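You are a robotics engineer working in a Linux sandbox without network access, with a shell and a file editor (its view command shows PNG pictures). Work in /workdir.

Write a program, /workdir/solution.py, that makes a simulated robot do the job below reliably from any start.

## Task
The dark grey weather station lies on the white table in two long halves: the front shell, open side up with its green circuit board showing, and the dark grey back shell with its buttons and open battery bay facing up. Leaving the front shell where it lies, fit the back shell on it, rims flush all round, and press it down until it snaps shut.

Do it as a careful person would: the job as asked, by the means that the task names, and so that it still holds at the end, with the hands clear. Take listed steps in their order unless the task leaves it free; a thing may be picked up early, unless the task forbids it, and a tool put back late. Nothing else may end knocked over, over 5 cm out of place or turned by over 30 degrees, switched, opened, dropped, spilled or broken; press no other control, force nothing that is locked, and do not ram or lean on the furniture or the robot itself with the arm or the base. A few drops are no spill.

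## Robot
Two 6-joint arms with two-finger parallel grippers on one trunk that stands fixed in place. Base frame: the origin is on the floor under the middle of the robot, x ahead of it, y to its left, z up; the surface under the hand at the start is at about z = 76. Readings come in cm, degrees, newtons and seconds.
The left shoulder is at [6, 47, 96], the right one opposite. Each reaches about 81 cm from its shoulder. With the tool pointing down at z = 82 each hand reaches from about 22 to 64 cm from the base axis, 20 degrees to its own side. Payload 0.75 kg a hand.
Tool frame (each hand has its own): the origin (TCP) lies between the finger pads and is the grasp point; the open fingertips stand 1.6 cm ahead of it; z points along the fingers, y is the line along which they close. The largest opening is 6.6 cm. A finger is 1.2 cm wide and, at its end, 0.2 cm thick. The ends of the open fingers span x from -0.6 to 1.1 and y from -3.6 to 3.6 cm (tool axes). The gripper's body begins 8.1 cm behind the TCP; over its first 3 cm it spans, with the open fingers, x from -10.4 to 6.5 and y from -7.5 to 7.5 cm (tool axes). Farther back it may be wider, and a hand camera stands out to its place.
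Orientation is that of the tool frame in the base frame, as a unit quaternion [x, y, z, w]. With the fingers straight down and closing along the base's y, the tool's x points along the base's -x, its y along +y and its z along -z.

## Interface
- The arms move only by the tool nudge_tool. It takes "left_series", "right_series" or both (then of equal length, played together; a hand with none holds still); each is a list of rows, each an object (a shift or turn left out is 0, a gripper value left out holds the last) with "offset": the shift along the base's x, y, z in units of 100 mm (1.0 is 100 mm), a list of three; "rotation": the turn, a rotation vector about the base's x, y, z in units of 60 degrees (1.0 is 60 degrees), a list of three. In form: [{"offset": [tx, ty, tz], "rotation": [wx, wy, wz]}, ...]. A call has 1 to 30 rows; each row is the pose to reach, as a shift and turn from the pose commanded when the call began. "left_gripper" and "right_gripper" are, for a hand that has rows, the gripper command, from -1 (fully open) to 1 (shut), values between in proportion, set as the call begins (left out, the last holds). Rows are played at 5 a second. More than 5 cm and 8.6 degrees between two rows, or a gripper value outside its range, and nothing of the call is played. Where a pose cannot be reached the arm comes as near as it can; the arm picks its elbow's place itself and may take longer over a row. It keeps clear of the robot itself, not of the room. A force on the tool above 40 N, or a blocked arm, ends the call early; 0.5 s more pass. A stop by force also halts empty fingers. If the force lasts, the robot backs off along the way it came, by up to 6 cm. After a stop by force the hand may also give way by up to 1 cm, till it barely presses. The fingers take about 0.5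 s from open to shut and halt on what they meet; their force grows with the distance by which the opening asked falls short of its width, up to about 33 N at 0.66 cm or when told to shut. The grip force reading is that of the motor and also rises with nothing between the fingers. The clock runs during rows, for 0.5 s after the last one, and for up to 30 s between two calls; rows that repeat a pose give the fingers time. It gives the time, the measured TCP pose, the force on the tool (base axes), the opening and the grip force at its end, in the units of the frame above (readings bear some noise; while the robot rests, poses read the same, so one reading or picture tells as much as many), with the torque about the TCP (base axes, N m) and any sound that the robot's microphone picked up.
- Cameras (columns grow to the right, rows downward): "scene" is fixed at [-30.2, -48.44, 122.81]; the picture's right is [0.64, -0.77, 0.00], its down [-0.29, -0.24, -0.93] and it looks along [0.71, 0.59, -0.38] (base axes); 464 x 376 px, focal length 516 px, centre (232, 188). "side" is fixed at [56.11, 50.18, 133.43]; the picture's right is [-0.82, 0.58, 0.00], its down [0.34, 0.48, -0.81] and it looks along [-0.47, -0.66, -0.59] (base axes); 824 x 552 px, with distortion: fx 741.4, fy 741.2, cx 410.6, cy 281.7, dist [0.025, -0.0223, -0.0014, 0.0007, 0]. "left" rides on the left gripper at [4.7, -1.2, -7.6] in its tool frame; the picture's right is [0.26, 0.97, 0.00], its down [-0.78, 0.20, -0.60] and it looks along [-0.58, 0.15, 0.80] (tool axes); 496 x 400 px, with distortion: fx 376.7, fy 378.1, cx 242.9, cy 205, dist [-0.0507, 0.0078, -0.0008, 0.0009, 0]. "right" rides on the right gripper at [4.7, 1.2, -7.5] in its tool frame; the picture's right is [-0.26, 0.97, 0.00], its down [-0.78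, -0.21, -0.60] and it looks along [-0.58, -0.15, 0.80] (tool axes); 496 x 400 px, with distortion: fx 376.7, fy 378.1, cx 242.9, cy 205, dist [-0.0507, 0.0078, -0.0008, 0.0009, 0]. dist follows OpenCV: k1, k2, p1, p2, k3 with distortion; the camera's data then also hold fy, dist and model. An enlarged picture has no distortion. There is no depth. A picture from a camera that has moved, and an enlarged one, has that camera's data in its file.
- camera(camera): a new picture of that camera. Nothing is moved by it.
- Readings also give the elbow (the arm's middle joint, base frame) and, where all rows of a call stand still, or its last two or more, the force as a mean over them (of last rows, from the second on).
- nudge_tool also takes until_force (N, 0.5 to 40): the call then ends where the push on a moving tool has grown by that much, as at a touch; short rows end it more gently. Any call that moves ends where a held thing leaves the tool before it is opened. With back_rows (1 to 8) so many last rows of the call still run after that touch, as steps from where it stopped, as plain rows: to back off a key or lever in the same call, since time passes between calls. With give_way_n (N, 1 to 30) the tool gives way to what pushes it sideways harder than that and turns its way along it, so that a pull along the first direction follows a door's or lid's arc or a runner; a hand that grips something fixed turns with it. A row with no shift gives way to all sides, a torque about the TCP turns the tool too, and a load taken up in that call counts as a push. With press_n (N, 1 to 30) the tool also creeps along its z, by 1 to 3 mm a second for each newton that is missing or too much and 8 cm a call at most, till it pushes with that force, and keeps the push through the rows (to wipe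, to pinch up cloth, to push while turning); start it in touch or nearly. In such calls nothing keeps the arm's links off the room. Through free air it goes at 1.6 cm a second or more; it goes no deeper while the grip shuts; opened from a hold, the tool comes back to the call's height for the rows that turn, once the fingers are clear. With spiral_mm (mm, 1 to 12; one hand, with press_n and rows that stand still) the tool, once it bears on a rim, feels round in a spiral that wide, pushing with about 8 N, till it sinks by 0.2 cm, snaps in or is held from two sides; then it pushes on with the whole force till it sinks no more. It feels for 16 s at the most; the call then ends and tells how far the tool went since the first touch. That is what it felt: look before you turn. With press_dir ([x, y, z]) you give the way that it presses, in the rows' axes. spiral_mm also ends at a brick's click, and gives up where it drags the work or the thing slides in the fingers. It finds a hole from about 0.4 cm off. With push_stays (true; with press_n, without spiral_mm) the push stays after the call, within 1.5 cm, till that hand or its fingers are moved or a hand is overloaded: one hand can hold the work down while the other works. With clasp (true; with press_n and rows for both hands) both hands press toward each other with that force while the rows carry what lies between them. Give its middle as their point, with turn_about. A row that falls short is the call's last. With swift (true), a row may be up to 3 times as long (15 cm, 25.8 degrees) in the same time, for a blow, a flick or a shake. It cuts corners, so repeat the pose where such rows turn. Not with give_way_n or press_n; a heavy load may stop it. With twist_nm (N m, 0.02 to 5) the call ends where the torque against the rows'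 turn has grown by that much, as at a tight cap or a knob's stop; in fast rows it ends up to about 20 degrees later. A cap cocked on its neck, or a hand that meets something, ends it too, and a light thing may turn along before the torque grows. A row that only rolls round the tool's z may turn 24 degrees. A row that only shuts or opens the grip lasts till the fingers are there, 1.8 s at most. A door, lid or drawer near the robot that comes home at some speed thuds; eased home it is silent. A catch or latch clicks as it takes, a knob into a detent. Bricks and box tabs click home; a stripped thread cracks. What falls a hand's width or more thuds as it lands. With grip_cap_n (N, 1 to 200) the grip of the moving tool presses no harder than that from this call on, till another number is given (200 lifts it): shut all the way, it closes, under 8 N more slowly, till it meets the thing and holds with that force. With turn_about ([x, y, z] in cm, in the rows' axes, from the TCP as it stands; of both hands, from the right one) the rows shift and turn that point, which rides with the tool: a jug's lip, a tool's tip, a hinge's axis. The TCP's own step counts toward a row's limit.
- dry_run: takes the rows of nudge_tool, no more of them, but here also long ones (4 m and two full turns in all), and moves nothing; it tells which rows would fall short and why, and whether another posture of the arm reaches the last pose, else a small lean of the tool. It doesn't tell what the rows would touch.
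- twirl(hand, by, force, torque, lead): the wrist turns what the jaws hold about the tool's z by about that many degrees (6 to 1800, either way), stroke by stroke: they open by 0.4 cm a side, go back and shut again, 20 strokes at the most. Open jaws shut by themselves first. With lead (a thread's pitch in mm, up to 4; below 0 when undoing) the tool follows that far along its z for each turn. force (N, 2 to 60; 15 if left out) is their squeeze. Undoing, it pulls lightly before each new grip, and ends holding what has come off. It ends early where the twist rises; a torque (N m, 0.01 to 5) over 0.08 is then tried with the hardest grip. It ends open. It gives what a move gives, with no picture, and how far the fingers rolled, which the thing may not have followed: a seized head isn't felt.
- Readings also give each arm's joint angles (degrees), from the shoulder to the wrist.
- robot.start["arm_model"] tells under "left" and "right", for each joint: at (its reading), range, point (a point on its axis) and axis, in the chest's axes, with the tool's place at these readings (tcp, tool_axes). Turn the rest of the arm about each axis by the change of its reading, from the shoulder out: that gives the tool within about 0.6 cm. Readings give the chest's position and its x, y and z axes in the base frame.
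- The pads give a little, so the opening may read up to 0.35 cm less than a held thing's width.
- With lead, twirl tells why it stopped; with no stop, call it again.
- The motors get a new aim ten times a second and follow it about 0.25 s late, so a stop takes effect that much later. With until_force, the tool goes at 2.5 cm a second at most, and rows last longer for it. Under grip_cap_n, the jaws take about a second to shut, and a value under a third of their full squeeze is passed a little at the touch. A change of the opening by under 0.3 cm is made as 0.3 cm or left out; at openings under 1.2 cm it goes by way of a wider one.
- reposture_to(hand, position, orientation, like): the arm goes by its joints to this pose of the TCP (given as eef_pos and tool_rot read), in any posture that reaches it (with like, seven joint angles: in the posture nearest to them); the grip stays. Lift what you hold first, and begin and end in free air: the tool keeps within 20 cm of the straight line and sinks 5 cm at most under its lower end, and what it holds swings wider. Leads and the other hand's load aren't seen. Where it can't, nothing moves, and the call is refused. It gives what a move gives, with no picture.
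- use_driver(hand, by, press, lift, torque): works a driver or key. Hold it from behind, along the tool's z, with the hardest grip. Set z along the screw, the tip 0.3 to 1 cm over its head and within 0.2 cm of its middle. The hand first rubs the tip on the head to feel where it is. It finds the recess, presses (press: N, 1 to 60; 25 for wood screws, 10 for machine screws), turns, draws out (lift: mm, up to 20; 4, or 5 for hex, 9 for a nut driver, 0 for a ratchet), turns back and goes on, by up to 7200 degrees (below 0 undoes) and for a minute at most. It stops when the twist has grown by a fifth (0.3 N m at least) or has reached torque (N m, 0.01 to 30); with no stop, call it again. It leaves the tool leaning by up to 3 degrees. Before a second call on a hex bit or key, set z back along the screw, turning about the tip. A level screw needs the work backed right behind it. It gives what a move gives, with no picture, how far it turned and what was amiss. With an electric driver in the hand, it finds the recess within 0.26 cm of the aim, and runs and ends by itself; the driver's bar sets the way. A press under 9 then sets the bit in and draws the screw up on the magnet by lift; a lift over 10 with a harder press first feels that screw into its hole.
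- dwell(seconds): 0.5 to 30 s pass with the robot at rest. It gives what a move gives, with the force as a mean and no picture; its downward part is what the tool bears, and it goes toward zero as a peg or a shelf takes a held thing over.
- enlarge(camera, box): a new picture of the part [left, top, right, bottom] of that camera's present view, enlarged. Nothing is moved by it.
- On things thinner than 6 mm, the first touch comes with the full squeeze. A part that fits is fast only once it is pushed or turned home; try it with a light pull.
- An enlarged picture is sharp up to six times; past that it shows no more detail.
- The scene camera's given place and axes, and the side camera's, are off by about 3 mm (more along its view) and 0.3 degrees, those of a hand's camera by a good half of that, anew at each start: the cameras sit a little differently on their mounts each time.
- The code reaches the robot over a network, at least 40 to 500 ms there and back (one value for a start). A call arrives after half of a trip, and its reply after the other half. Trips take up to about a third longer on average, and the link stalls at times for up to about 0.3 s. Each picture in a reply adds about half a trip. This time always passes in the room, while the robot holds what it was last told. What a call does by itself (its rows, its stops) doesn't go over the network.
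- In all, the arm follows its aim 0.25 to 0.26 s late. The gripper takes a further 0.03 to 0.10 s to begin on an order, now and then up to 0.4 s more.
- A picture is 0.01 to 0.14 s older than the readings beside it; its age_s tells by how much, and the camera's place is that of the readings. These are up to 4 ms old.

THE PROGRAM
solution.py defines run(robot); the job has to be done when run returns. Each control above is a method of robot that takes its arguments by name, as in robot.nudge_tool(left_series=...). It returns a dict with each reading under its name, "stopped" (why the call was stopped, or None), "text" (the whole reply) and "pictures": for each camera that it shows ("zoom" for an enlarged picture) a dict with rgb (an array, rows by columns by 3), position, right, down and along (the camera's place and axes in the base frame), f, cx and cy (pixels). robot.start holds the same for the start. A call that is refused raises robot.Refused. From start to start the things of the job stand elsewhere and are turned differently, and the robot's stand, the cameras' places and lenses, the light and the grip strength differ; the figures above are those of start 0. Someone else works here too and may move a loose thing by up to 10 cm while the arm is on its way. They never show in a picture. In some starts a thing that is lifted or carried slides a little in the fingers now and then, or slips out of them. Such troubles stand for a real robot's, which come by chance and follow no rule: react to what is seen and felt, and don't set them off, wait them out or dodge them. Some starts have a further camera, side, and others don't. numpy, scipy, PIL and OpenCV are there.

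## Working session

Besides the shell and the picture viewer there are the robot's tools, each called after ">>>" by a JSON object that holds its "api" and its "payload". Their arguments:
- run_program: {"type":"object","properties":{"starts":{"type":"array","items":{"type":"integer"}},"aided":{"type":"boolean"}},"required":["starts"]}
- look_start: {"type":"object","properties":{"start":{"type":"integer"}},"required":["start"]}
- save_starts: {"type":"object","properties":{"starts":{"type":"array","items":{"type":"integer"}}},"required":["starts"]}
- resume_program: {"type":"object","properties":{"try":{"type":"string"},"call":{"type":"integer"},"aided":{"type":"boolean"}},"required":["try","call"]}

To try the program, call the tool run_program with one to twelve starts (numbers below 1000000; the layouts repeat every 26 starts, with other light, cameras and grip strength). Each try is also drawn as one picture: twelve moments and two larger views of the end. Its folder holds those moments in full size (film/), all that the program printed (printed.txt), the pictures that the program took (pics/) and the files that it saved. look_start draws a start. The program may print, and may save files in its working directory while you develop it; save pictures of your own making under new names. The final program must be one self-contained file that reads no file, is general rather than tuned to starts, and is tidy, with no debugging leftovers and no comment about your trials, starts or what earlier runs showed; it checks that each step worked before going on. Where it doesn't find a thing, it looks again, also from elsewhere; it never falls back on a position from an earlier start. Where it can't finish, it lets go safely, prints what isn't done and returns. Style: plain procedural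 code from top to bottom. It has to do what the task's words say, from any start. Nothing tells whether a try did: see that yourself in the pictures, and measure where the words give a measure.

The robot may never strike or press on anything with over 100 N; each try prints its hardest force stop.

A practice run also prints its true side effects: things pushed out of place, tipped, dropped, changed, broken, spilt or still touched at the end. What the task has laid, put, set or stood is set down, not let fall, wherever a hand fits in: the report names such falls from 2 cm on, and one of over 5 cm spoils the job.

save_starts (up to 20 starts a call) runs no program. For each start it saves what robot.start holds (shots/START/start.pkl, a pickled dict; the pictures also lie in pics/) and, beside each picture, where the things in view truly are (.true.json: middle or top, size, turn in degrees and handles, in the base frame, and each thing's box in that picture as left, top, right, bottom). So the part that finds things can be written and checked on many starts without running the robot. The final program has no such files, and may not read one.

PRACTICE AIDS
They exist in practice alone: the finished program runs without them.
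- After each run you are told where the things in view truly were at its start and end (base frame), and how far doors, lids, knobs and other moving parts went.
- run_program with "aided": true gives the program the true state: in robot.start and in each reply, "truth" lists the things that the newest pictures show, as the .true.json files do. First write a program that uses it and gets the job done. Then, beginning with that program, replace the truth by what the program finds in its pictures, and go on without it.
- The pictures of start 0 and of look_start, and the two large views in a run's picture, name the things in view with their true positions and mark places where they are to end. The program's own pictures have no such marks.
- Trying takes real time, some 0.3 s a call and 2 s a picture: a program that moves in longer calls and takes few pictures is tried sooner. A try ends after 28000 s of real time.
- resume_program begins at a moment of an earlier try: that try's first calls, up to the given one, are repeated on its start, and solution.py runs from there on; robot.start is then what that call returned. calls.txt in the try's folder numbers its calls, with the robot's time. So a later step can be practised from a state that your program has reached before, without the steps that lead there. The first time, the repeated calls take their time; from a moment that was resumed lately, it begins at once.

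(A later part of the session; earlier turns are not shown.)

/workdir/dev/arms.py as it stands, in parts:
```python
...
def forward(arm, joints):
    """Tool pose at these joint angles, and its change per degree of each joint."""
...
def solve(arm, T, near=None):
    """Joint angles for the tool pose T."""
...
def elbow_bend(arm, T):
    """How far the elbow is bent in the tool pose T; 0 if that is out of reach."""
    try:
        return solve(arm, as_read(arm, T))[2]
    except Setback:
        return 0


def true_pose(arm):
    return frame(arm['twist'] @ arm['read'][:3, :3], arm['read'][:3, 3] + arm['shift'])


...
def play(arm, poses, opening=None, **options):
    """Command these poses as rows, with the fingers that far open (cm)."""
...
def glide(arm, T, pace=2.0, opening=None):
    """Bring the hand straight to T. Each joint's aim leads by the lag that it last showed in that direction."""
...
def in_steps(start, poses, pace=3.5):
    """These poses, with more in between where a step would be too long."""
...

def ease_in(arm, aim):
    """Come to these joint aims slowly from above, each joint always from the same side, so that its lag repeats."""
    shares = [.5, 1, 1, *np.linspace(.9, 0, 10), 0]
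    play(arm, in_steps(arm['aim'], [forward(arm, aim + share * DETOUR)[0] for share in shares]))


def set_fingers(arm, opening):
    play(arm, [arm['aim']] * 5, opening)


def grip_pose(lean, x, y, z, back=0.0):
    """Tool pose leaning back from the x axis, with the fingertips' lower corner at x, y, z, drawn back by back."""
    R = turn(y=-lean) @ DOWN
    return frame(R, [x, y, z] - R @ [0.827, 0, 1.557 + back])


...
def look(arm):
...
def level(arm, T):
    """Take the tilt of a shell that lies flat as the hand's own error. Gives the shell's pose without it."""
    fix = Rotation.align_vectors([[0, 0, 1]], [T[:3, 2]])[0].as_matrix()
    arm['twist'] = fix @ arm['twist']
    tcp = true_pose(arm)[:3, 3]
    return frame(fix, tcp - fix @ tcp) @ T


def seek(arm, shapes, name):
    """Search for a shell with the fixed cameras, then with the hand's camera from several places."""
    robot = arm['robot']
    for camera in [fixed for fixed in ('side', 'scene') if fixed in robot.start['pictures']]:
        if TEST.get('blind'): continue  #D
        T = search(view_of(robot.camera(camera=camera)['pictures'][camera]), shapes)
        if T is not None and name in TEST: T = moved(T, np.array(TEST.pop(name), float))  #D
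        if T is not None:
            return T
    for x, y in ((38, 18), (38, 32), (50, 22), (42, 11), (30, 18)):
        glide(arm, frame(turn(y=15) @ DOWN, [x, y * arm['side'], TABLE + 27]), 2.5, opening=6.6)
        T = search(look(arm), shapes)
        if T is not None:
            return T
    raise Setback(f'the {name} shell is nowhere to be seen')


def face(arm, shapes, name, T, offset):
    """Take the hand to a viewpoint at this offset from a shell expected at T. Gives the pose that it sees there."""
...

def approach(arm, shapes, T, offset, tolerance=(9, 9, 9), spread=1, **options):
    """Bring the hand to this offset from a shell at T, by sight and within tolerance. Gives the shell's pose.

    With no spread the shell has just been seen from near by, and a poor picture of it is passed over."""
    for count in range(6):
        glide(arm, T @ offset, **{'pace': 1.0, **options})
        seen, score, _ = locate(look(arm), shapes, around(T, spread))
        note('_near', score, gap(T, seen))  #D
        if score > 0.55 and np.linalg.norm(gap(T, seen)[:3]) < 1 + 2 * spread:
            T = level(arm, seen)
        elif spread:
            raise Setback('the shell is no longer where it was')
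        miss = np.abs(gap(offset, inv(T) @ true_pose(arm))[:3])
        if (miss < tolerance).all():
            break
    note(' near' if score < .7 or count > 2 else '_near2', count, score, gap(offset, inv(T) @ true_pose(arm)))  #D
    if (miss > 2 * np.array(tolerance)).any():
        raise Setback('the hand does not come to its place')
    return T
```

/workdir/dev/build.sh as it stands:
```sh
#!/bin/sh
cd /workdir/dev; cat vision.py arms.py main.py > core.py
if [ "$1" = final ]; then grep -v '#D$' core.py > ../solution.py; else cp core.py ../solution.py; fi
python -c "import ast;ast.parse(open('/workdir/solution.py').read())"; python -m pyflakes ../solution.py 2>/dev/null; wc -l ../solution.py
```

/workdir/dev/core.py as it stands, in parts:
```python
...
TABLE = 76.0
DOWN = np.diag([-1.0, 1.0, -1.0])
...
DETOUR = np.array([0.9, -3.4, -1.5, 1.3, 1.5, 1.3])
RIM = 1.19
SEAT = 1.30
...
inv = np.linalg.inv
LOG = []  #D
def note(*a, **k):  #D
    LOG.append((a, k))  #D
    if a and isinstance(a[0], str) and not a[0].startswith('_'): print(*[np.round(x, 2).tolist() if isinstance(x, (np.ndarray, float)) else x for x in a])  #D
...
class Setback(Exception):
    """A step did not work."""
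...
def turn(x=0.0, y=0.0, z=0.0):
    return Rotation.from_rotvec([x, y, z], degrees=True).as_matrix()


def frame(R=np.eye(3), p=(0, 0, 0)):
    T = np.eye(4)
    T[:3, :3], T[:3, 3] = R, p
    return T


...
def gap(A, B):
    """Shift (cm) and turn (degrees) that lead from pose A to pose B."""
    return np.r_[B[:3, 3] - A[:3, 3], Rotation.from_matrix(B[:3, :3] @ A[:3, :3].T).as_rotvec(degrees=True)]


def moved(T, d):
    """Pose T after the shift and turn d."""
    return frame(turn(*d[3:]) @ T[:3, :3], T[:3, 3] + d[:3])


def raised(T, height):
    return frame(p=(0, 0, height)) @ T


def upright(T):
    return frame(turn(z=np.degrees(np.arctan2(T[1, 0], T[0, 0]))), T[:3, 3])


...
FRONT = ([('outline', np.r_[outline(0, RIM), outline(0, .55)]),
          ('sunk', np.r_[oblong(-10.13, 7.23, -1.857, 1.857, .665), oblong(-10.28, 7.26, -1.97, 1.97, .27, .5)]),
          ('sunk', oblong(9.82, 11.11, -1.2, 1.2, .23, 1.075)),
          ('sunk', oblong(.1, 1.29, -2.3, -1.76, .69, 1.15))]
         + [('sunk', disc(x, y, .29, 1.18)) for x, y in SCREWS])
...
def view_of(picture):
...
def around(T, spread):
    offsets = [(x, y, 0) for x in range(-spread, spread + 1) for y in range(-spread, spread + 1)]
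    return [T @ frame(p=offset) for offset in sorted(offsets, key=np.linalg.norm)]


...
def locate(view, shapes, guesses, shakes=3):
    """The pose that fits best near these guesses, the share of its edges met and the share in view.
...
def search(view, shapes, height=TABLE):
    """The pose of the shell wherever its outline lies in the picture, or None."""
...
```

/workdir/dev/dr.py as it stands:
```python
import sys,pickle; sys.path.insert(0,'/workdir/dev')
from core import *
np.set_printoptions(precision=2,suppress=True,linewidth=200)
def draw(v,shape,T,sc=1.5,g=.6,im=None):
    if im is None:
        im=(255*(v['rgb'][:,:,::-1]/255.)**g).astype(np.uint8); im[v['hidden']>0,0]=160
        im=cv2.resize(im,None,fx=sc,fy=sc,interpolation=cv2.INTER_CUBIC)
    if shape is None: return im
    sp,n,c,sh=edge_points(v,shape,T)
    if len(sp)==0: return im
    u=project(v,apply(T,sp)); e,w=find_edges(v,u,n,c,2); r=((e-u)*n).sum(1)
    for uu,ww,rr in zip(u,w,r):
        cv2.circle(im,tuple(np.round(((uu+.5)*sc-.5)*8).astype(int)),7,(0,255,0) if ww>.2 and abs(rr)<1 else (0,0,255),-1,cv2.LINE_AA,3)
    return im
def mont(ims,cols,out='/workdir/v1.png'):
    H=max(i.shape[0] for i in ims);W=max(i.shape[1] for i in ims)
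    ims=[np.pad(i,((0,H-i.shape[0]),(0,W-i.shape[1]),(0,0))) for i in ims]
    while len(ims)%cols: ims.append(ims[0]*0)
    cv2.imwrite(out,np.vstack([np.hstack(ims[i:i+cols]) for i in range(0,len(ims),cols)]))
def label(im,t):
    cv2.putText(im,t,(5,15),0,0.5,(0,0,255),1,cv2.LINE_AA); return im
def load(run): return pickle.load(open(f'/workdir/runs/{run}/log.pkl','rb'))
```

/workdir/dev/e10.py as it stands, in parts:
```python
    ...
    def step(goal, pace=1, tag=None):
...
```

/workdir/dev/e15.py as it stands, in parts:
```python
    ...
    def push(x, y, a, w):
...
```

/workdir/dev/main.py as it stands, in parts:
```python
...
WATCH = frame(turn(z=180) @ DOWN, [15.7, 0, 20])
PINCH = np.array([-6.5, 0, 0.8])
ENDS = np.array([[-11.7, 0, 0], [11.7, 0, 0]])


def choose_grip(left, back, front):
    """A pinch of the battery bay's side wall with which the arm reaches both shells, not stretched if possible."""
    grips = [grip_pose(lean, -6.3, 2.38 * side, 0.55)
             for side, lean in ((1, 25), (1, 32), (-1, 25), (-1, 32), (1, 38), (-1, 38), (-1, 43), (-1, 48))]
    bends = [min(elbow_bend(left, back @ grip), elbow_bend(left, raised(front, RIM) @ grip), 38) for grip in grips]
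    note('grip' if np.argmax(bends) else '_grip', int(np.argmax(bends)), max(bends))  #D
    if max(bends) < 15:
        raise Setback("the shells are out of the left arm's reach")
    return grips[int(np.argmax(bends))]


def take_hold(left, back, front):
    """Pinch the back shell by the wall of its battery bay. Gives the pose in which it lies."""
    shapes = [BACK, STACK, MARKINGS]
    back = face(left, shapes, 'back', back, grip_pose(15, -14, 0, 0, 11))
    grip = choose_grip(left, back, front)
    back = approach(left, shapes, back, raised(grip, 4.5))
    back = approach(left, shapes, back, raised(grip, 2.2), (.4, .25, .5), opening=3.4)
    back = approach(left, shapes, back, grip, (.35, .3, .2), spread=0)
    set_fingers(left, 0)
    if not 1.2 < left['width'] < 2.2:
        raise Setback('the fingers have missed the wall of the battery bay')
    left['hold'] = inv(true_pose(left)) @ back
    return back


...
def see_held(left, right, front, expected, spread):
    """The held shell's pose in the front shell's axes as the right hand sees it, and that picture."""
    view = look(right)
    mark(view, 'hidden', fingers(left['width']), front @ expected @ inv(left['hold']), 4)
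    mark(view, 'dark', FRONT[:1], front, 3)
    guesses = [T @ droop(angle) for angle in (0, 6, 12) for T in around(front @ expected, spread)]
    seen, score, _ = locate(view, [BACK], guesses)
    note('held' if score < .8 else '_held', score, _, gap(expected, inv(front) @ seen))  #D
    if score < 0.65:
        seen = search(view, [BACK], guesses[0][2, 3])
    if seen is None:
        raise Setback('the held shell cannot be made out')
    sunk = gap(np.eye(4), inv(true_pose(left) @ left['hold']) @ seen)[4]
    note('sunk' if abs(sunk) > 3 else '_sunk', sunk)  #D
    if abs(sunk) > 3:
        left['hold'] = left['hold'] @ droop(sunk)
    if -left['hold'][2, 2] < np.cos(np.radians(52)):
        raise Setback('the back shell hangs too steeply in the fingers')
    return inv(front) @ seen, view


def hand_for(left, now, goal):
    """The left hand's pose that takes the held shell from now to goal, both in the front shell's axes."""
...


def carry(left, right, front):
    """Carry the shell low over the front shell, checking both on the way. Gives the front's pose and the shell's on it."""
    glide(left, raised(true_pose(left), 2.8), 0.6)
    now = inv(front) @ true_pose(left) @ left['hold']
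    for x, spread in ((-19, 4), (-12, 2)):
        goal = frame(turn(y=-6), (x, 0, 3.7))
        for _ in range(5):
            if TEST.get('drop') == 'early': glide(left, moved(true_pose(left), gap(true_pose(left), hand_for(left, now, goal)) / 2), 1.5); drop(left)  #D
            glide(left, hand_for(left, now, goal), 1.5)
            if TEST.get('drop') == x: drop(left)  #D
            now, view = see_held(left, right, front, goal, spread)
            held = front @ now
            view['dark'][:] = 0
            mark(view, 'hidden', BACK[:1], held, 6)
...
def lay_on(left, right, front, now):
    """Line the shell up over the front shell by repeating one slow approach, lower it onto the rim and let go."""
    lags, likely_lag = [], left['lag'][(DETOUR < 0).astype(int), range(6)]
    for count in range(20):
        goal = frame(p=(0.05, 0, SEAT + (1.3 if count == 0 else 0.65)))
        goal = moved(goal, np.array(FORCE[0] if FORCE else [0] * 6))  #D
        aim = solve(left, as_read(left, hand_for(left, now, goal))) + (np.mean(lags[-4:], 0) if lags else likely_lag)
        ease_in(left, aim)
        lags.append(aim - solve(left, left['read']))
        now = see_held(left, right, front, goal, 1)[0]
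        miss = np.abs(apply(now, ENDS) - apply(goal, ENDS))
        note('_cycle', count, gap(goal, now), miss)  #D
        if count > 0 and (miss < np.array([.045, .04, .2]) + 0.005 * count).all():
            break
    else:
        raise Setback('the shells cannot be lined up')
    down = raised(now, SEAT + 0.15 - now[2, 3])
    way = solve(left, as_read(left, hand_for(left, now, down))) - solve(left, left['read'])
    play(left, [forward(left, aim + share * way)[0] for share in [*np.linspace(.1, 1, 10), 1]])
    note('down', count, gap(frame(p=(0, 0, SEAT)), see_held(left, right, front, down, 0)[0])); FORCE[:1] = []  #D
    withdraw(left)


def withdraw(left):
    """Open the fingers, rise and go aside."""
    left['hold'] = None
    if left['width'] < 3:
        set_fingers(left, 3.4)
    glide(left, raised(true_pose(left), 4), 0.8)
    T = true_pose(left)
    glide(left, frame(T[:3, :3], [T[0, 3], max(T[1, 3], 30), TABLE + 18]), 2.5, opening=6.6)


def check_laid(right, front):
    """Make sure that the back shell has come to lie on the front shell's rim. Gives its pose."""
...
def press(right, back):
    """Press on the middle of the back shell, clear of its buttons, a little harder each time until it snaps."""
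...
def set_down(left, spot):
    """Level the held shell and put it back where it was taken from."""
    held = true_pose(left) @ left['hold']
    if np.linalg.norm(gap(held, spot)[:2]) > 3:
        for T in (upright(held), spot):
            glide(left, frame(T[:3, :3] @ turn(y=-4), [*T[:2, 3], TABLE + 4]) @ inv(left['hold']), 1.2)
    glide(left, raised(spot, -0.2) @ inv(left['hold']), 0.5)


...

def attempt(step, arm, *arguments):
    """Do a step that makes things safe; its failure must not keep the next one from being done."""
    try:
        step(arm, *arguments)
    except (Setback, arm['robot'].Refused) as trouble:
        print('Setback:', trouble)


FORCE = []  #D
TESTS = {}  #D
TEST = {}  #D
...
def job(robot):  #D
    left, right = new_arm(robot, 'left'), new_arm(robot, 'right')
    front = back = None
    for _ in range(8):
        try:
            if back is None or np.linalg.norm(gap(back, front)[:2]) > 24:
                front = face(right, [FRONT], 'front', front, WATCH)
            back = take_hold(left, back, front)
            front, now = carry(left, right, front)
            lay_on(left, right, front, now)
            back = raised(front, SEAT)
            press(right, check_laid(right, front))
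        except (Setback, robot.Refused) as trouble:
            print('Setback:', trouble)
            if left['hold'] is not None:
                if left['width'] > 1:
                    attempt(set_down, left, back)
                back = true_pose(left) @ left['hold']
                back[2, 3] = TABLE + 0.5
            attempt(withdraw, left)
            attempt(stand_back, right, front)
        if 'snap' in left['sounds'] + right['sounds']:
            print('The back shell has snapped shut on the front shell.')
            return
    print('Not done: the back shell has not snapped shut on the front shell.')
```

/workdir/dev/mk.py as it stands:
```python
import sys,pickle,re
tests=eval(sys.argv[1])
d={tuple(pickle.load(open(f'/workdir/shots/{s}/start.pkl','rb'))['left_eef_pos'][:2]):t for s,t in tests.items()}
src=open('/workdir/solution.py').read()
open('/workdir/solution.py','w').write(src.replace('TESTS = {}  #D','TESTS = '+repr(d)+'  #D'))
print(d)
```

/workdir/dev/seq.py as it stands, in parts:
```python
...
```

```bash
cd /workdir/dev; python - <<'E'
from dr import *
L=load('032_start16'); i=0
for a,k in L:
    if a[0]=='_fit':
        if i<60: print(i,len(a[2]),round(a[4],2),end=' | ')
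        i+=1
    elif a[0] in('_cycle','down','_leg','face','_face') and i<60: print(a[0])
E
```

```text
0 10 0.95 | 1 10 0.44 | 2 10 0.28 | 3 10 0.28 | 4 10 0.35 | 5 10 0.41 | 6 10 0.99 | _face
7 24 0.42 | 8 24 0.43 | 9 24 0.98 | 10 24 0.37 | 11 24 0.36 | 12 24 0.26 | 13 24 0.25 | 14 24 0.19 | 15 24 0.16 | 16 24 0.17 | 17 24 0.16 | 18 24 0.96 | _face
19 24 0.87 | 20 24 0.84 | 21 24 0.68 | 22 23 0.93 | 23 24 0.72 | 24 24 0.61 | 25 23 0.9 | 26 24 0.89 | 27 10 0.99 | _leg
28 24 0.91 | 29 10 0.98 | _leg
30 24 0.97 | 31 24 0.99 | _cycle
32 24 0.99 | _cycle
33 24 0.91 | _cycle
34 24 0.95 | _cycle
35 24 0.82 | _cycle
36 24 0.9 | down
37 10 0.42 | 38 10 0.4 | 39 10 0.31 | 40 10 0.32 | 41 10 0.21 | 42 10 0.29 | 43 10 0.27 | face
44 10 0.42 | 45 10 0.4 | 46 10 0.3 | 47 10 0.3 | 48 10 0.29 | 49 10 0.28 | 50 10 0.25 | face
51 10 0.33 | 52 10 0.27 | 53 10 0.37 | 54 10 0.36 | 55 10 0.27 | 56 10 0.26 | 57 10 0.22 | 58 10 0.21 | 59 10 0.29 | 
```

```bash
cd /workdir/dev; python seq.py 032_start16 29 1.5 30 31 32 33 34 35 36 37
```

```text
(no output)
```

View /workdir/v1.png

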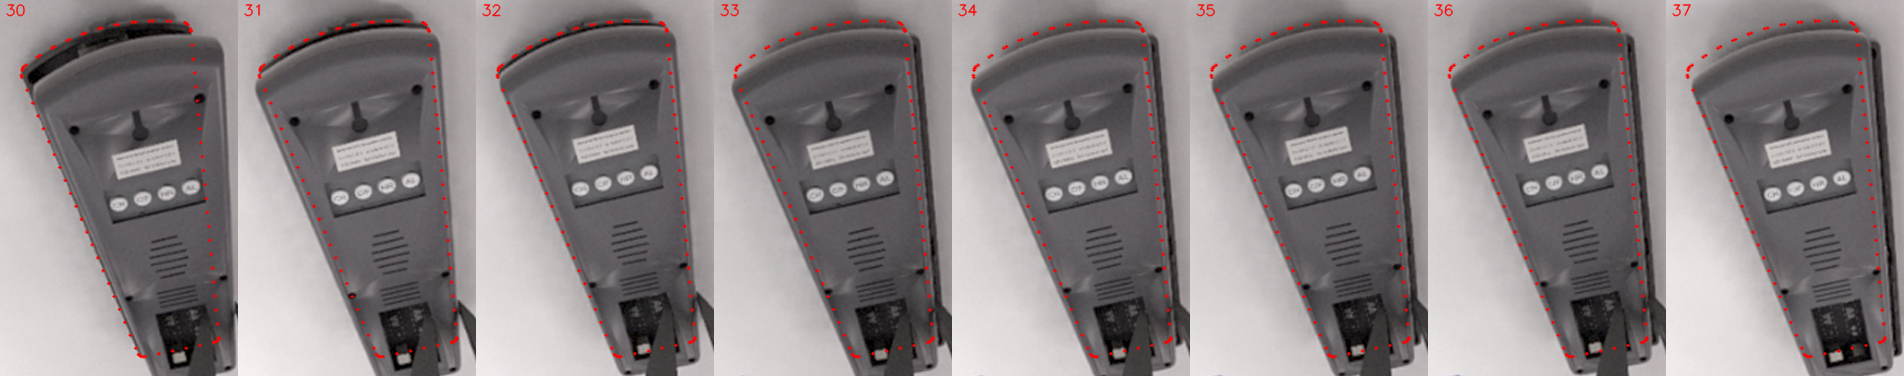

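```bash
cd /workdir/dev; cp main.py main_c5a.py; cp arms.py arms_c5a.py; python - <<'E'
a=open('arms.py').read()
old=a[a.index("def ease_in"):a.index("def set_fingers")]
new='''def ease_in(arm, aim):
    """Rise, then come to these joint aims slowly, each joint always from the same side, so that its lag repeats."""
    rise = [solve(arm, arm['aim']) + share * np.minimum(DETOUR, 0) for share in (.6, 1, 1)]
    descent = [aim + share * DETOUR for share in (1, 1, *np.linspace(.9, 0, 10), 0)]
    play(arm, in_steps(arm['aim'], [forward(arm, joints)[0] for joints in rise + descent]))


'''
a=a.replace(old,new)
open('arms.py','w').write(a)
m=open('main.py').read()
m=m.replace("raised(front, RIM) @ grip), 38) for","raised(front, RIM) @ grip), 54) for")
m=m.replace("""FORCE[:1] = []  #D
    withdraw(left)
""","""FORCE[:1] = []  #D
""")
m=m.replace("""    glide(left, raised(true_pose(left), 4), 0.8)
    T = true_pose(left)
    glide(left, frame(T[:3, :3], [T[0, 3], max(T[1, 3], 30), TABLE + 18]), 2.5, opening=6.6)
""","""    T = true_pose(left)
    if T[2, 3] < TABLE + 7:
        glide(left, raised(T, TABLE + 8.5 - T[2, 3]), 0.8)
    glide(left, frame(T[:3, :3], [T[0, 3], max(T[1, 3], 30), TABLE + 18]), 1.6, opening=6.6)
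""")
old=m[m.index("def attempt"):m.index("FORCE = []  #D")]
new='''def insist(step, arm, *arguments):
    """Do a step that makes things safe, going on after a stop, as a stretched arm's friction can pass for a push."""
    for _ in range(4):
        try:
            step(arm, *arguments)
            return True
        except (Setback, arm['robot'].Refused) as trouble:
            print('Setback:', trouble)
    return False


'''
m=m.replace(old,new)
old=m[m.index("    front = back = None\n"):]
new='''    front = back = None
    for _ in range(8):
        try:
            if back is None or np.linalg.norm(gap(back, front)[:2]) > 24:
                front = face(right, [FRONT], 'front', front, WATCH)
            back = take_hold(left, back, front)
            front, now = carry(left, right, front)
            lay_on(left, right, front, now)
            back = raised(front, SEAT)
            hands_clear = insist(withdraw, left)
            if hands_clear:
                press(right, check_laid(right, front))
        except (Setback, robot.Refused) as trouble:
            print('Setback:', trouble)
            if left['hold'] is not None:
                insist(set_down, left, back)
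                back = true_pose(left) @ left['hold']
                back[2, 3] = TABLE + 0.5
            hands_clear = insist(withdraw, left) and insist(stand_back, right, front)
        if 'snap' in left['sounds'] + right['sounds']:
            print('The back shell has snapped shut on the front shell.')
            return
        if not hands_clear:
            break
    print('Not done: the back shell has not snapped shut on the front shell.')
'''
m=m.replace(old,new)
m=m.replace('''    """Level the held shell and put it back where it was taken from."""
''','''    """Level the shell, if it is still held, and put it back where it was taken from."""
    if left['width'] < 1:
        return
''')
m=m.replace("lower it onto the rim and let go.","and lower it onto the rim.").replace("one slow approach, and lower","one slow approach, and lower")
m=m.replace("""    note('down', count, gap(frame""","""    note('cyc', np.array([a[2][2] for a, k in LOG if a[0] == '_cycle'][-count - 1:]), 'bend', left['joints'][2])  #D
    note('down', count, gap(frame""")
open('main.py','w').write(m)
E
./build.sh; grep -n "Line the shell" main.py
```

```text
741 ../solution.py
97:    """Line the shell up over the front shell by repeating one slow approach, and lower it onto the rim."""
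```

>>> {"api": "run_program", "payload": {"starts": [16,11,21,2]}}

```text
start 16: the program ran to its end; ended at 94 s after 42 calls; force stops 0; side effects: none; picture: runs/033_start16/film.png
truly, at the start (base frame, cm): grey station front shell middle [39.6, -16.4, 76.7], turned -98.0 degrees; grey station talk button middle [38.0, -28.1, 76.8], slid to -0.0 (shut 0.0, open 0.1); grey station alarm button middle [38.2, 10.5, 77.8], slid to -0.0 (shut 0.0, open 0.1); grey station hour button middle [39.4, 10.5, 77.8], slid to -0.0 (shut 0.0, open 0.1); grey station back shell middle [40.0, 15.0, 77.0], turned -90.0 degrees; grey station second battery slot spring middle [39.3, 19.4, 77.0], slid to -0.0 (shut 0.0, open 0.2); grey station unit button middle [40.6, 10.5, 77.8], slid to -0.0 (shut 0.0, open 0.1); grey station channel button middle [41.8, 10.5, 77.7], slid to -0.0 (shut 0.0, open 0.1); grey station first battery slot spring middle [40.8, 24.3, 77.0], slid to -0.0 (shut 0.0, open 0.2); circuit brush middle [53.8, -35.3, 76.9], turned 86.0 degrees; plastic pry tool middle [53.8, 0.9, 76.3], turned -94.0 degrees; cross-head screwdriver middle [58.0, 14.5, 76.9], turned -70.0 degrees; stand cord middle [61.6, -40.8, 76.5]; sensor channel switch middle [67.4, 27.4, 78.9], slid to 0.0 (shut 0.0, open 1.6)
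truly, at the end (base frame, cm): grey station front shell middle [39.9, -16.1, 76.7], turned -98.0 degrees; grey station back shell middle [39.9, -16.1, 78.2], turned -98.0 degrees; grey station unit button middle [39.9, -20.6, 78.9], slid to -0.0 (shut 0.0, open 0.1); grey station hour button middle [38.7, -20.5, 78.9], slid to -0.0 (shut 0.0, open 0.1); grey station channel button middle [41.1, -20.8, 78.9], slid to -0.0 (shut 0.0, open 0.1); grey station second battery slot spring middle [39.7, -11.6, 78.1], slid to -0.0 (shut 0.0, open 0.2); grey station alarm button middle [37.5, -20.3, 78.9], slid to -0.0 (shut 0.0, open 0.1); grey station first battery slot spring middle [41.9, -6.9, 78.1], slid to -0.0 (shut 0.0, open 0.2); plastic pry tool middle [53.8, 0.9, 76.3], turned -94.0 degrees; circuit brush middle [53.8, -35.3, 76.9], turned 86.0 degrees; cross-head screwdriver middle [58.0, 14.5, 76.9], turned -70.0 degrees; stand cord middle [61.6, -40.8, 76.5]; outdoor sensor middle [68.5, 28.5, 77.3], turned -82.0 degrees; grey station battery cover middle [77.6, -25.9, 76.2], turned -154.0 degrees; weather station stand middle [72.8, 7.4, 78.9], turned -134.0 degrees
truly, parts that move: grey station talk button slides from 0 (shut) to 1 (open) mm: -0 at the start, -0 to -0 on the way, -0 at the end; grey station alarm button slides from 0 (shut) to 1 (open) mm: -0 at the start, -0 to -0 on the way, -0 at the end; grey station hour button slides from 0 (shut) to 1 (open) mm: -0 at the start, -0 to -0 on the way, -0 at the end; grey station second battery slot spring slides from 0 (shut) to 2 (open) mm: -0 at the start, -0 to -0 on the way, -0 at the end; grey station unit button slides from 0 (shut) to 1 (open) mm: -0 at the start, -0 to -0 on the way, -0 at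 the end; grey station channel button slides from 0 (shut) to 1 (open) mm: -0 at the start, -0 to -0 on the way, -0 at the end; grey station first battery slot spring slides from 0 (shut) to 2 (open) mm: -0 at the start, -0 to -0 on the way, -0 at the end; sensor channel switch slides from 0 (shut) to 16 (open) mm: 0 at the start, 0 to 0 on the way, 0 at the end
{}
grip 5 54
cyc [0.22, 0.03, -0.22, -0.32, 0.09] bend 56.3
down 4 [0.05, -0.02, 0.14, -0.23, 0.08, 0.02]
laid 0.98 [0.07, 0.0, 0.07, -0.06, 0.1, -0.12]
heard right snap
press 23 [0.1, -0.04, 0.29]
The back shell has snapped shut on the front shell.

start 11: the program ran to its end; ended at 106 s after 42 calls; force stops 0; side effects: none; picture: runs/033_start11/film.png
truly, at the start (base frame, cm): grey station front shell middle [41.1, -19.0, 76.7], turned -100.0 degrees; grey station alarm button middle [38.2, 5.5, 77.8], slid to -0.0 (shut 0.0, open 0.1); grey station second battery slot spring middle [39.3, 14.4, 77.0], slid to -0.0 (shut 0.0, open 0.2); grey station back shell middle [40.0, 10.0, 77.0], turned -90.0 degrees; grey station hour button middle [39.4, 5.5, 77.8], slid to -0.0 (shut 0.0, open 0.1); grey station unit button middle [40.6, 5.5, 77.8], slid to -0.0 (shut 0.0, open 0.1); grey station talk button middle [39.0, -30.7, 76.8], slid to -0.0 (shut 0.0, open 0.1); grey station channel button middle [41.8, 5.5, 77.7], slid to -0.0 (shut 0.0, open 0.1); grey station first battery slot spring middle [40.8, 19.3, 77.0], slid to -0.0 (shut 0.0, open 0.2); circuit brush middle [53.8, -40.3, 76.9], turned 86.0 degrees; cross-head screwdriver middle [58.0, 9.5, 76.9], turned -70.0 degrees; plastic pry tool middle [53.8, -4.1, 76.3], turned -94.0 degrees; stand cord middle [61.5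, -45.8, 76.5]; tester button middle [55.4, 38.4, 78.4], slid to -0.0 (shut 0.0, open 0.1); sensor channel switch middle [67.4, 22.4, 78.9], slid to 0.0 (shut 0.0, open 1.6); screw tray middle [72.0, -43.5, 76.8], turned -95.0 degrees
truly, at the end (base frame, cm): grey station front shell middle [41.2, -18.8, 76.7], turned -100.0 degrees; grey station back shell middle [41.2, -18.8, 78.2], turned -100.0 degrees; grey station second battery slot spring middle [41.2, -14.3, 78.1], slid to -0.0 (shut 0.0, open 0.2); grey station channel button middle [42.1, -23.6, 78.9], slid to -0.0 (shut 0.0, open 0.1); grey station unit button middle [41.0, -23.4, 78.9], slid to -0.0 (shut 0.0, open 0.1); grey station hour button middle [39.8, -23.2, 78.9], slid to -0.0 (shut 0.0, open 0.1); grey station alarm button middle [38.6, -22.9, 78.9], slid to -0.0 (shut 0.0, open 0.1); grey station first battery slot spring middle [43.6, -9.8, 78.1], slid to -0.0 (shut 0.0, open 0.2); grey station talk button middle [39.0, -30.5, 76.7], slid to -0.0 (shut 0.0, open 0.1); plastic pry tool middle [53.8, -4.1, 76.3], turned -94.0 degrees; tester button middle [55.4, 38.4, 78.4], slid to -0.0 (shut 0.0, open 0.1); circuit brush middle [53.8, -40.3, 76.9], turned 86.0 degrees; battery tester middle [57.0, 41.5, 77.1], turned -96.0 degrees; cross-head screwdriver middle [58.0, 9.5, 76.9], turned -70.0 degrees; battery tester slot spring middle [57.6, 47.0, 77.9], slid to -0.0 (shut 0.0, open 0.2); sensor cover middle [68.0, 27.1, 78.6], turned -82.0 degrees
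truly, parts that move: grey station alarm button slides from 0 (shut) to 1 (open) mm: -0 at the start, -0 to -0 on the way, -0 at the end; grey station second battery slot spring slides from 0 (shut) to 2 (open) mm: -0 at the start, -0 to -0 on the way, -0 at the end; grey station hour button slides from 0 (shut) to 1 (open) mm: -0 at the start, -0 to -0 on the way, -0 at the end; grey station unit button slides from 0 (shut) to 1 (open) mm: -0 at the start, -0 to -0 on the way, -0 at the end; grey station talk button slides from 0 (shut) to 1 (open) mm: -0 at the start, -0 to -0 on the way, -0 at the end; grey station channel button slides from 0 (shut) to 1 (open) mm: -0 at the start, -0 to -0 on the way, -0 at the end; grey station first battery slot spring slides from 0 (shut) to 2 (open) mm: -0 at the start, -0 to -0 on the way, -0 at the end; tester button slides from 0 (shut) to 1 (open) mm: -0 at the start, -0 to -0 on the way, -0 at the end
{}
grip 7 44.56
cyc [0.02, -0.22, -0.15, 0.0, 0.24, 0.07] bend 44.8
down 5 [0.03, -0.03, 0.19, 0.01, -0.28, 0.06]
laid 0.98 [-0.02, -0.01, 0.12, -0.05, -0.28, -0.06]
heard right snap
press 12 [0.31, 0.32, 0.21]
The back shell has snapped shut on the front shell.

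start 21: the program ran to its end; ended at 78 s after 34 calls; force stops 0; side effects: none; picture: runs/033_start21/film.png
truly, at the start (base frame, cm): grey station front shell middle [37.0, -18.3, 76.7], turned -99.0 degrees; grey station talk button middle [35.2, -30.0, 76.8], slid to -0.0 (shut 0.0, open 0.1); grey station back shell middle [35.0, 10.0, 77.0], turned -90.0 degrees; grey station second battery slot spring middle [34.3, 14.4, 77.0], slid to -0.0 (shut 0.0, open 0.2); grey station alarm button middle [33.2, 5.5, 77.8], slid to -0.0 (shut 0.0, open 0.1); grey station hour button middle [34.4, 5.5, 77.8], slid to -0.0 (shut 0.0, open 0.1); grey station unit button middle [35.6, 5.5, 77.8], slid to -0.0 (shut 0.0, open 0.1); grey station channel button middle [36.8, 5.5, 77.7], slid to -0.0 (shut 0.0, open 0.1); grey station first battery slot spring middle [35.8, 19.3, 77.0], slid to -0.0 (shut 0.0, open 0.2); circuit brush middle [48.8, -40.3, 76.9], turned 86.0 degrees; cross-head screwdriver middle [53.0, 9.5, 76.9], turned -70.0 degrees; plastic pry tool middle [48.8, -4.1, 76.3], turned -94.0 degrees; sensor channel switch middle [62.4, 22.4, 78.9], slid to 0.0 (shut 0.0, open 1.6); stand cord middle [56.5, -45.8, 76.5]; tester button middle [50.4, 38.4, 78.4], slid to -0.0 (shut 0.0, open 0.1); sensor send button middle [65.2, 19.1, 78.7], slid to -0.0 (shut 0.0, open 0.1)
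truly, at the end (base frame, cm): grey station front shell middle [37.1, -18.2, 76.7], turned -99.0 degrees; grey station back shell middle [37.1, -18.2, 78.2], turned -99.0 degrees; grey station second battery slot spring middle [37.0, -13.7, 78.1], slid to -0.0 (shut 0.0, open 0.2); grey station hour button middle [35.8, -22.5, 78.9], slid to -0.0 (shut 0.0, open 0.1); grey station unit button middle [37.0, -22.7, 78.9], slid to -0.0 (shut 0.0, open 0.1); grey station alarm button middle [34.6, -22.4, 78.9], slid to -0.0 (shut 0.0, open 0.1); grey station channel button middle [38.2, -22.9, 78.9], slid to -0.0 (shut 0.0, open 0.1); plastic pry tool middle [48.8, -4.1, 76.3], turned -94.0 degrees; tester button middle [50.4, 38.4, 78.4], slid to -0.0 (shut 0.0, open 0.1); battery tester middle [52.0, 41.5, 77.1], turned -96.0 degrees; circuit brush middle [48.8, -40.3, 76.9], turned 86.0 degrees; cross-head screwdriver middle [53.0, 9.5, 76.9], turned -70.0 degrees; battery tester slot spring middle [52.6, 47.0, 77.9], slid to -0.0 (shut 0.0, open 0.2); sensor cover middle [63.0, 27.1, 78.6], turned -82.0 degrees; sensor channel switch middle [62.4, 22.4, 78.9], slid to 0.0 (shut 0.0, open 1.6); alkaline battery middle [51.8, 53.5, 77.1], turned 5.0 degrees
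truly, parts that move: grey station talk button slides from 0 (shut) to 1 (open) mm: -0 at the start, -0 to -0 on the way, -0 at the end; grey station second battery slot spring slides from 0 (shut) to 2 (open) mm: -0 at the start, -0 to -0 on the way, -0 at the end; grey station alarm button slides from 0 (shut) to 1 (open) mm: -0 at the start, -0 to -0 on the way, -0 at the end; grey station hour button slides from 0 (shut) to 1 (open) mm: -0 at the start, -0 to -0 on the way, -0 at the end; grey station unit button slides from 0 (shut) to 1 (open) mm: -0 at the start, -0 to -0 on the way, -0 at the end; grey station channel button slides from 0 (shut) to 1 (open) mm: -0 at the start, -0 to -0 on the way, -0 at the end; grey station first battery slot spring slides from 0 (shut) to 2 (open) mm: -0 at the start, -0 to -0 on the way, -0 at the end; sensor channel switch slides from 0 (shut) to 16 (open) mm: 0 at the start, 0 to 0 on the way, 0 at the end
{}
grip 3 54
sunk 3.21
cyc [0.1, -0.06] bend 51.1
down 1 [-0.02, -0.01, 0.1, -0.46, 0.4, 0.1]
laid 0.98 [-0.01, -0.0, 0.06, -0.11, 0.03, 0.09]
heard right snap
press 12 [-0.14, -0.14, 0.02]
The back shell has snapped shut on the front shell.

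start 2: the program ran to its end; ended at 157 s after 65 calls; force stops 0; side effects: none; picture: runs/033_start2/film.png
truly, at the start (base frame, cm): grey station front shell middle [35.7, -19.2, 76.7], turned -89.0 degrees; grey station talk button middle [36.0, -31.0, 76.8], slid to -0.0 (shut 0.0, open 0.1); circuit brush middle [48.8, -35.2, 76.9], turned 86.0 degrees; grey station alarm button middle [33.2, 10.5, 77.8], slid to -0.0 (shut 0.0, open 0.1); grey station hour button middle [34.4, 10.5, 77.8], slid to -0.0 (shut 0.0, open 0.1); grey station unit button middle [35.6, 10.5, 77.8], slid to -0.0 (shut 0.0, open 0.1); grey station channel button middle [36.8, 10.5, 77.7], slid to -0.0 (shut 0.0, open 0.1); grey station back shell middle [35.0, 15.0, 77.0], turned -90.0 degrees; grey station second battery slot spring middle [34.3, 19.4, 77.0], slid to -0.0 (shut 0.0, open 0.2); grey station first battery slot spring middle [35.8, 24.4, 77.0], slid to -0.0 (shut 0.0, open 0.2); stand cord middle [56.6, -40.7, 76.5]; plastic pry tool middle [48.8, 0.9, 76.3], turned -94.0 degrees; cross-head screwdriver middle [53.0, 14.5, 76.9], turned -70.0 degrees; case screw middle [67.3, -14.3, 76.1], turned 43.0 degrees; screw tray middle [67.0, -38.5, 76.8], turned -95.0 degrees; grey station battery cover middle [72.6, -25.9, 76.2], turned -154.0 degrees
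truly, at the end (base frame, cm): grey station front shell middle [35.8, -18.9, 76.7], turned -88.0 degrees; grey station back shell middle [35.8, -18.9, 78.2], turned -88.0 degrees; grey station channel button middle [37.7, -23.3, 78.9], slid to -0.0 (shut 0.0, open 0.1); grey station unit button middle [36.5, -23.4, 78.9], slid to -0.0 (shut 0.0, open 0.1); grey station hour button middle [35.3, -23.4, 78.9], slid to -0.0 (shut 0.0, open 0.1); grey station alarm button middle [34.1, -23.4, 78.9], slid to -0.0 (shut 0.0, open 0.1); grey station second battery slot spring middle [34.9, -14.5, 78.1], slid to -0.0 (shut 0.0, open 0.2); grey station first battery slot spring middle [36.2, -9.5, 78.1], slid to -0.0 (shut 0.0, open 0.2); grey station talk button middle [36.1, -30.7, 76.7], slid to -0.0 (shut 0.0, open 0.1); circuit brush middle [48.8, -35.2, 76.9], turned 86.0 degrees; plastic pry tool middle [48.8, 0.9, 76.3], turned -94.0 degrees; tester button middle [50.4, 43.5, 78.4], slid to -0.0 (shut 0.0, open 0.1); cross-head screwdriver middle [53.0, 14.5, 76.9], turned -70.0 degrees; battery tester middle [52.0, 46.5, 77.1], turned -96.0 degrees; stand cord middle [56.6, -40.7, 76.5]; battery tester slot spring middle [52.6, 52.0, 77.9], slid to -0.0 (shut 0.0, open 0.2)
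truly, parts that move: grey station talk button slides from 0 (shut) to 1 (open) mm: -0 at the start, -0 to -0 on the way, -0 at the end; grey station alarm button slides from 0 (shut) to 1 (open) mm: -0 at the start, -0 to -0 on the way, -0 at the end; grey station hour button slides from 0 (shut) to 1 (open) mm: -0 at the start, -0 to -0 on the way, -0 at the end; grey station unit button slides from 0 (shut) to 1 (open) mm: -0 at the start, -0 to -0 on the way, -0 at the end; grey station channel button slides from 0 (shut) to 1 (open) mm: -0 at the start, -0 to -0 on the way, -0 at the end; grey station second battery slot spring slides from 0 (shut) to 2 (open) mm: -0 at the start, -0 to -0 on the way, -0 at the end; grey station first battery slot spring slides from 0 (shut) to 2 (open) mm: -0 at the start, -0 to -0 on the way, -0 at the end; charger start button slides from 0 (shut) to 1 (open) mm: -0 at the start, -0 to -0 on the way, -0 at the end
{}
grip 3 54
sunk 5.03
sunk 4.93
cyc [-0.47, 0.14, 0.07, -0.13, 0.07, -0.06, 0.05, 0.06, 0.04, -0.2, 0.09, 0.19, 0.12, 0.07] bend 66.5
down 13 [-0.04, -0.02, 0.1, 0.03, 0.11, 0.25]
laid 0.98 [-0.19, -0.09, 0.04, 0.11, 0.11, 0.41]
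heard right snap
press 18 [0.05, -0.01, 0.31]
The back shell has snapped shut on the front shell.
```

```bash
cd /workdir/dev; python - <<'E'
from dr import *
for r in ('033_start2','033_start16','033_start11'):
  print(r)
  for a,k in load(r):
    if a[0]=='_play': t=a[4]['t']; w=a[4]['left_grip_width']
    if a[0] in('_cycle',): print(' ',a[1],t,w,a[2],a[3].max(0))
    if a[0] in('sunk',): print(a)
    if a[0] in('_held','held'): print('  score %.2f'%a[1],end='')
E
```

```text
033_start2
  score 0.87  score 0.93('sunk', np.float64(5.025144430268103))
  score 0.93  score 0.98('sunk', np.float64(4.928784093326049))
  score 0.98  0 62.5 1.61 [-0.01 -0.18 -0.47  1.06  0.33 -1.47] [0.02 0.48 0.54]
  score 0.99  1 67.2 1.61 [ 0.09 -0.13  0.14  0.01 -0.14 -0.13] [0.09 0.16 0.17]
  score 0.98  2 71.9 1.61 [-0.02 -0.13  0.07  0.11 -0.24 -0.18] [0.02 0.17 0.12]
  score 0.98  3 76.7 1.61 [-0.08 -0.09 -0.13  0.17  0.14  0.27] [0.08 0.15 0.16]
  score 0.99  4 81.4 1.61 [ 0.1   0.01  0.07 -0.34  0.    0.25] [0.1  0.06 0.07]
  score 0.98  5 86.1 1.61 [-0.11 -0.01 -0.06 -0.22  0.01  0.04] [0.11 0.02 0.06]
  score 0.99  6 90.8 1.61 [ 0.01  0.22  0.05 -0.17 -0.14 -0.03] [0.01 0.22 0.08]
  score 0.99  7 95.5 1.61 [-0.02 -0.1   0.06  0.28  0.01  0.02] [0.02 0.1  0.06]
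  score 0.98  8 100.2 1.61 [-0.2  -0.07  0.04 -0.1   0.04  0.01] [0.2  0.07 0.05]
  score 0.98  9 105.1 1.61 [ 0.01 -0.13 -0.2   0.31  0.27 -0.1 ] [0.01 0.15 0.25]
  score 0.99  10 109.8 1.61 [ 0.16  0.02  0.09 -0.3  -0.13  0.06] [0.16 0.04 0.11]
  score 0.99  11 114.5 1.61 [ 0.05  0.11  0.19 -0.01 -0.17 -0.05] [0.05 0.12 0.23]
  score 0.99  12 119.2 1.61 [ 0.    0.1   0.12  0.12 -0.22 -0.12] [0.   0.13 0.17]
  score 0.98  13 123.8 1.61 [ 0.03 -0.04  0.07  0.14  0.15  0.09] [0.03 0.06 0.1 ]
  score 0.98033_start16
  score 0.90  score 0.92  score 0.95  score 0.98  0 45.9 1.61 [ 0.39 -0.07  0.22  1.25 -0.5  -0.78] [0.39 0.24 0.32]
  score 0.99  1 49.8 1.61 [-0.01  0.03  0.03 -0.34 -0.09  0.09] [0.01 0.05 0.05]
  score 0.99  2 53.7 1.61 [-0.08 -0.06 -0.22  0.12  0.43 -0.15] [0.08 0.09 0.31]
  score 0.98  3 57.9 1.61 [-0.16 -0.1  -0.32 -0.31  0.09 -0.01] [0.16 0.11 0.34]
  score 0.99  4 61.9 1.61 [ 0.06 -0.04  0.09 -0.27  0.08  0.01] [0.06 0.04 0.1 ]
  score 0.99033_start11
  score 0.82  score 0.81  score 0.94  score 0.98  0 55.1 1.62 [ 0.25 -0.13  0.02  1.38 -0.13 -1.14] [0.25 0.36 0.05]
  score 0.98  1 59.7 1.59 [-0.08  0.   -0.22 -0.08  0.24  0.27] [0.08 0.06 0.27]
  score 0.98  2 64.2 1.59 [ 0.07 -0.04 -0.15 -1.   -0.15  0.33] [0.07 0.11 0.18]
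  score 0.98  3 68.8 1.59 [ 0.07 -0.1   0.    0.86  0.12 -0.11] [0.07 0.12 0.03]
  score 0.98  4 73.4 1.59 [ 0.04  0.02  0.24 -0.97 -0.05  0.12] [0.04 0.04 0.25]
  score 0.99  5 77.9 1.59 [-0.02  0.03  0.07 -0.22 -0.05  0.09] [0.02 0.05 0.08]
  score 0.98
```

```bash
cd /workdir/dev; cp main.py main_c5b.py; cp arms.py arms_c5b.py; python - <<'E'
a=open('arms.py').read()
old=a[a.index("def seek"):a.index("def approach")]
new='''def sightings(arm, shapes, last_seen):
    """Where a shell may lie: where it was, where the fixed cameras see it, where the hand sees it from several places."""
    yield last_seen
    for camera in ('side', 'scene'):
        if TEST.get('blind'): continue  #D
        if camera in arm['robot'].start['pictures']:
            if TEST.get('flip') and camera == 'side': yield search(view_of(arm['robot'].camera(camera=camera)['pictures'][camera]), shapes) @ frame(turn(z=180)); continue  #D
            yield search(view_of(arm['robot'].camera(camera=camera)['pictures'][camera]), shapes)
    for x, y in ((38, 18), (38, 32), (50, 22), (42, 11), (30, 18)):
        glide(arm, frame(turn(y=15) @ DOWN, [x, y * arm['side'], TABLE + 27]), 2.5, opening=6.6)
        yield search(look(arm), shapes)


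def face(arm, shapes, name, last_seen, offset):
    """Take the hand to a viewpoint at this offset from a shell. Gives the shell's pose as it is seen from there."""
    for T in sightings(arm, shapes, last_seen):
        for _ in range(4):
            if T is None or elbow_bend(arm, upright(T) @ offset) == 0:
                break
            glide(arm, upright(T) @ offset, 2.5, opening=6.6)
            view = look(arm)
            seen, score, shown = locate(view, shapes, around(upright(T), 2))
            T = seen if score > 0.72 and shown > 0.5 else search(view, shapes)
            note('face' if score < .8 or _ else '_face', name, score, shown, T is not None and gap(offset, inv(T) @ true_pose(arm)))  #D
            if T is not None:
                T = level(arm, T)
                miss = gap(offset, inv(T) @ true_pose(arm))
                if np.linalg.norm(miss[:3]) < 2.5 and abs(miss[5]) < 6:
                    return T
    raise Setback(f'the {name} shell is not to be found within reach')


'''
a=a.replace(old,new)
open('arms.py','w').write(a)
m=open('main.py').read()
old=m[m.index("def choose_grip"):m.index("def take_hold")]
new='''def choose_grip(left, back, front):
    """A pinch of the battery bay's side wall that leaves the elbow bent at both shells, leaning as little as it can."""
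    for side, lean, bend in ((1, 25, 54), (1, 32, 54), (-1, 25, 54), (-1, 32, 52), (-1, 38, 46), (-1, 43, 36), (-1, 48, 15)):
        grip = grip_pose(lean, -6.3, 2.38 * side, 0.55)
        if min(elbow_bend(left, back @ grip), elbow_bend(left, raised(front, RIM) @ grip)) > bend:
            note('grip', side, lean)  #D
            return grip
    raise Setback("the shells are out of the left arm's reach")


'''
m=m.replace(old,new)
m=m.replace("np.radians(52)","np.radians(55)")
m=m.replace("""    glide(left, raised(true_pose(left), 2.8), 0.6)
""","""    glide(left, raised(true_pose(left), 2.8), 0.6)
    glide(left, hand_for(left, np.eye(4), frame(NOSE_UP, (0, 0, 1))), 0.8)
""")
m=m.replace("goal = frame(turn(y=-6), (x, 0, 3.7))","goal = frame(NOSE_UP, (x, 0, 3.8))")
m=m.replace("ENDS = np.array","NOSE_UP = turn(y=-9)\nENDS = np.array")
m=m.replace("""            back = take_hold(left, back, front)
""","""            if 'shift' in TEST: front = moved(front, np.array(TEST.pop('shift'), float)); glide(right, front @ WATCH)  #D
            back = take_hold(left, back, front)
""")
open('main.py','w').write(m)
E
./build.sh; python mk.py "{12:{'shift':[7,-6,0,0,0,10]},13:{'shift':[0,-9,0,0,0,-15]},14:{'shift':[-8,4,0,0,0,0]},24:{'flip':1},25:{'shift':[-2,2.5,0,0,0,8]}}"
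```

```text
741 ../solution.py
{(37.13, 19.29): {'shift': [7, -6, 0, 0, 0, 10]}, (37.74, 18.08): {'shift': [0, -9, 0, 0, 0, -15]}, (37.5, 18.49): {'shift': [-8, 4, 0, 0, 0, 0]}, (36.04, 21.23): {'flip': 1}, (37.7, 17.98): {'shift': [-2, 2.5, 0, 0, 0, 8]}}
```

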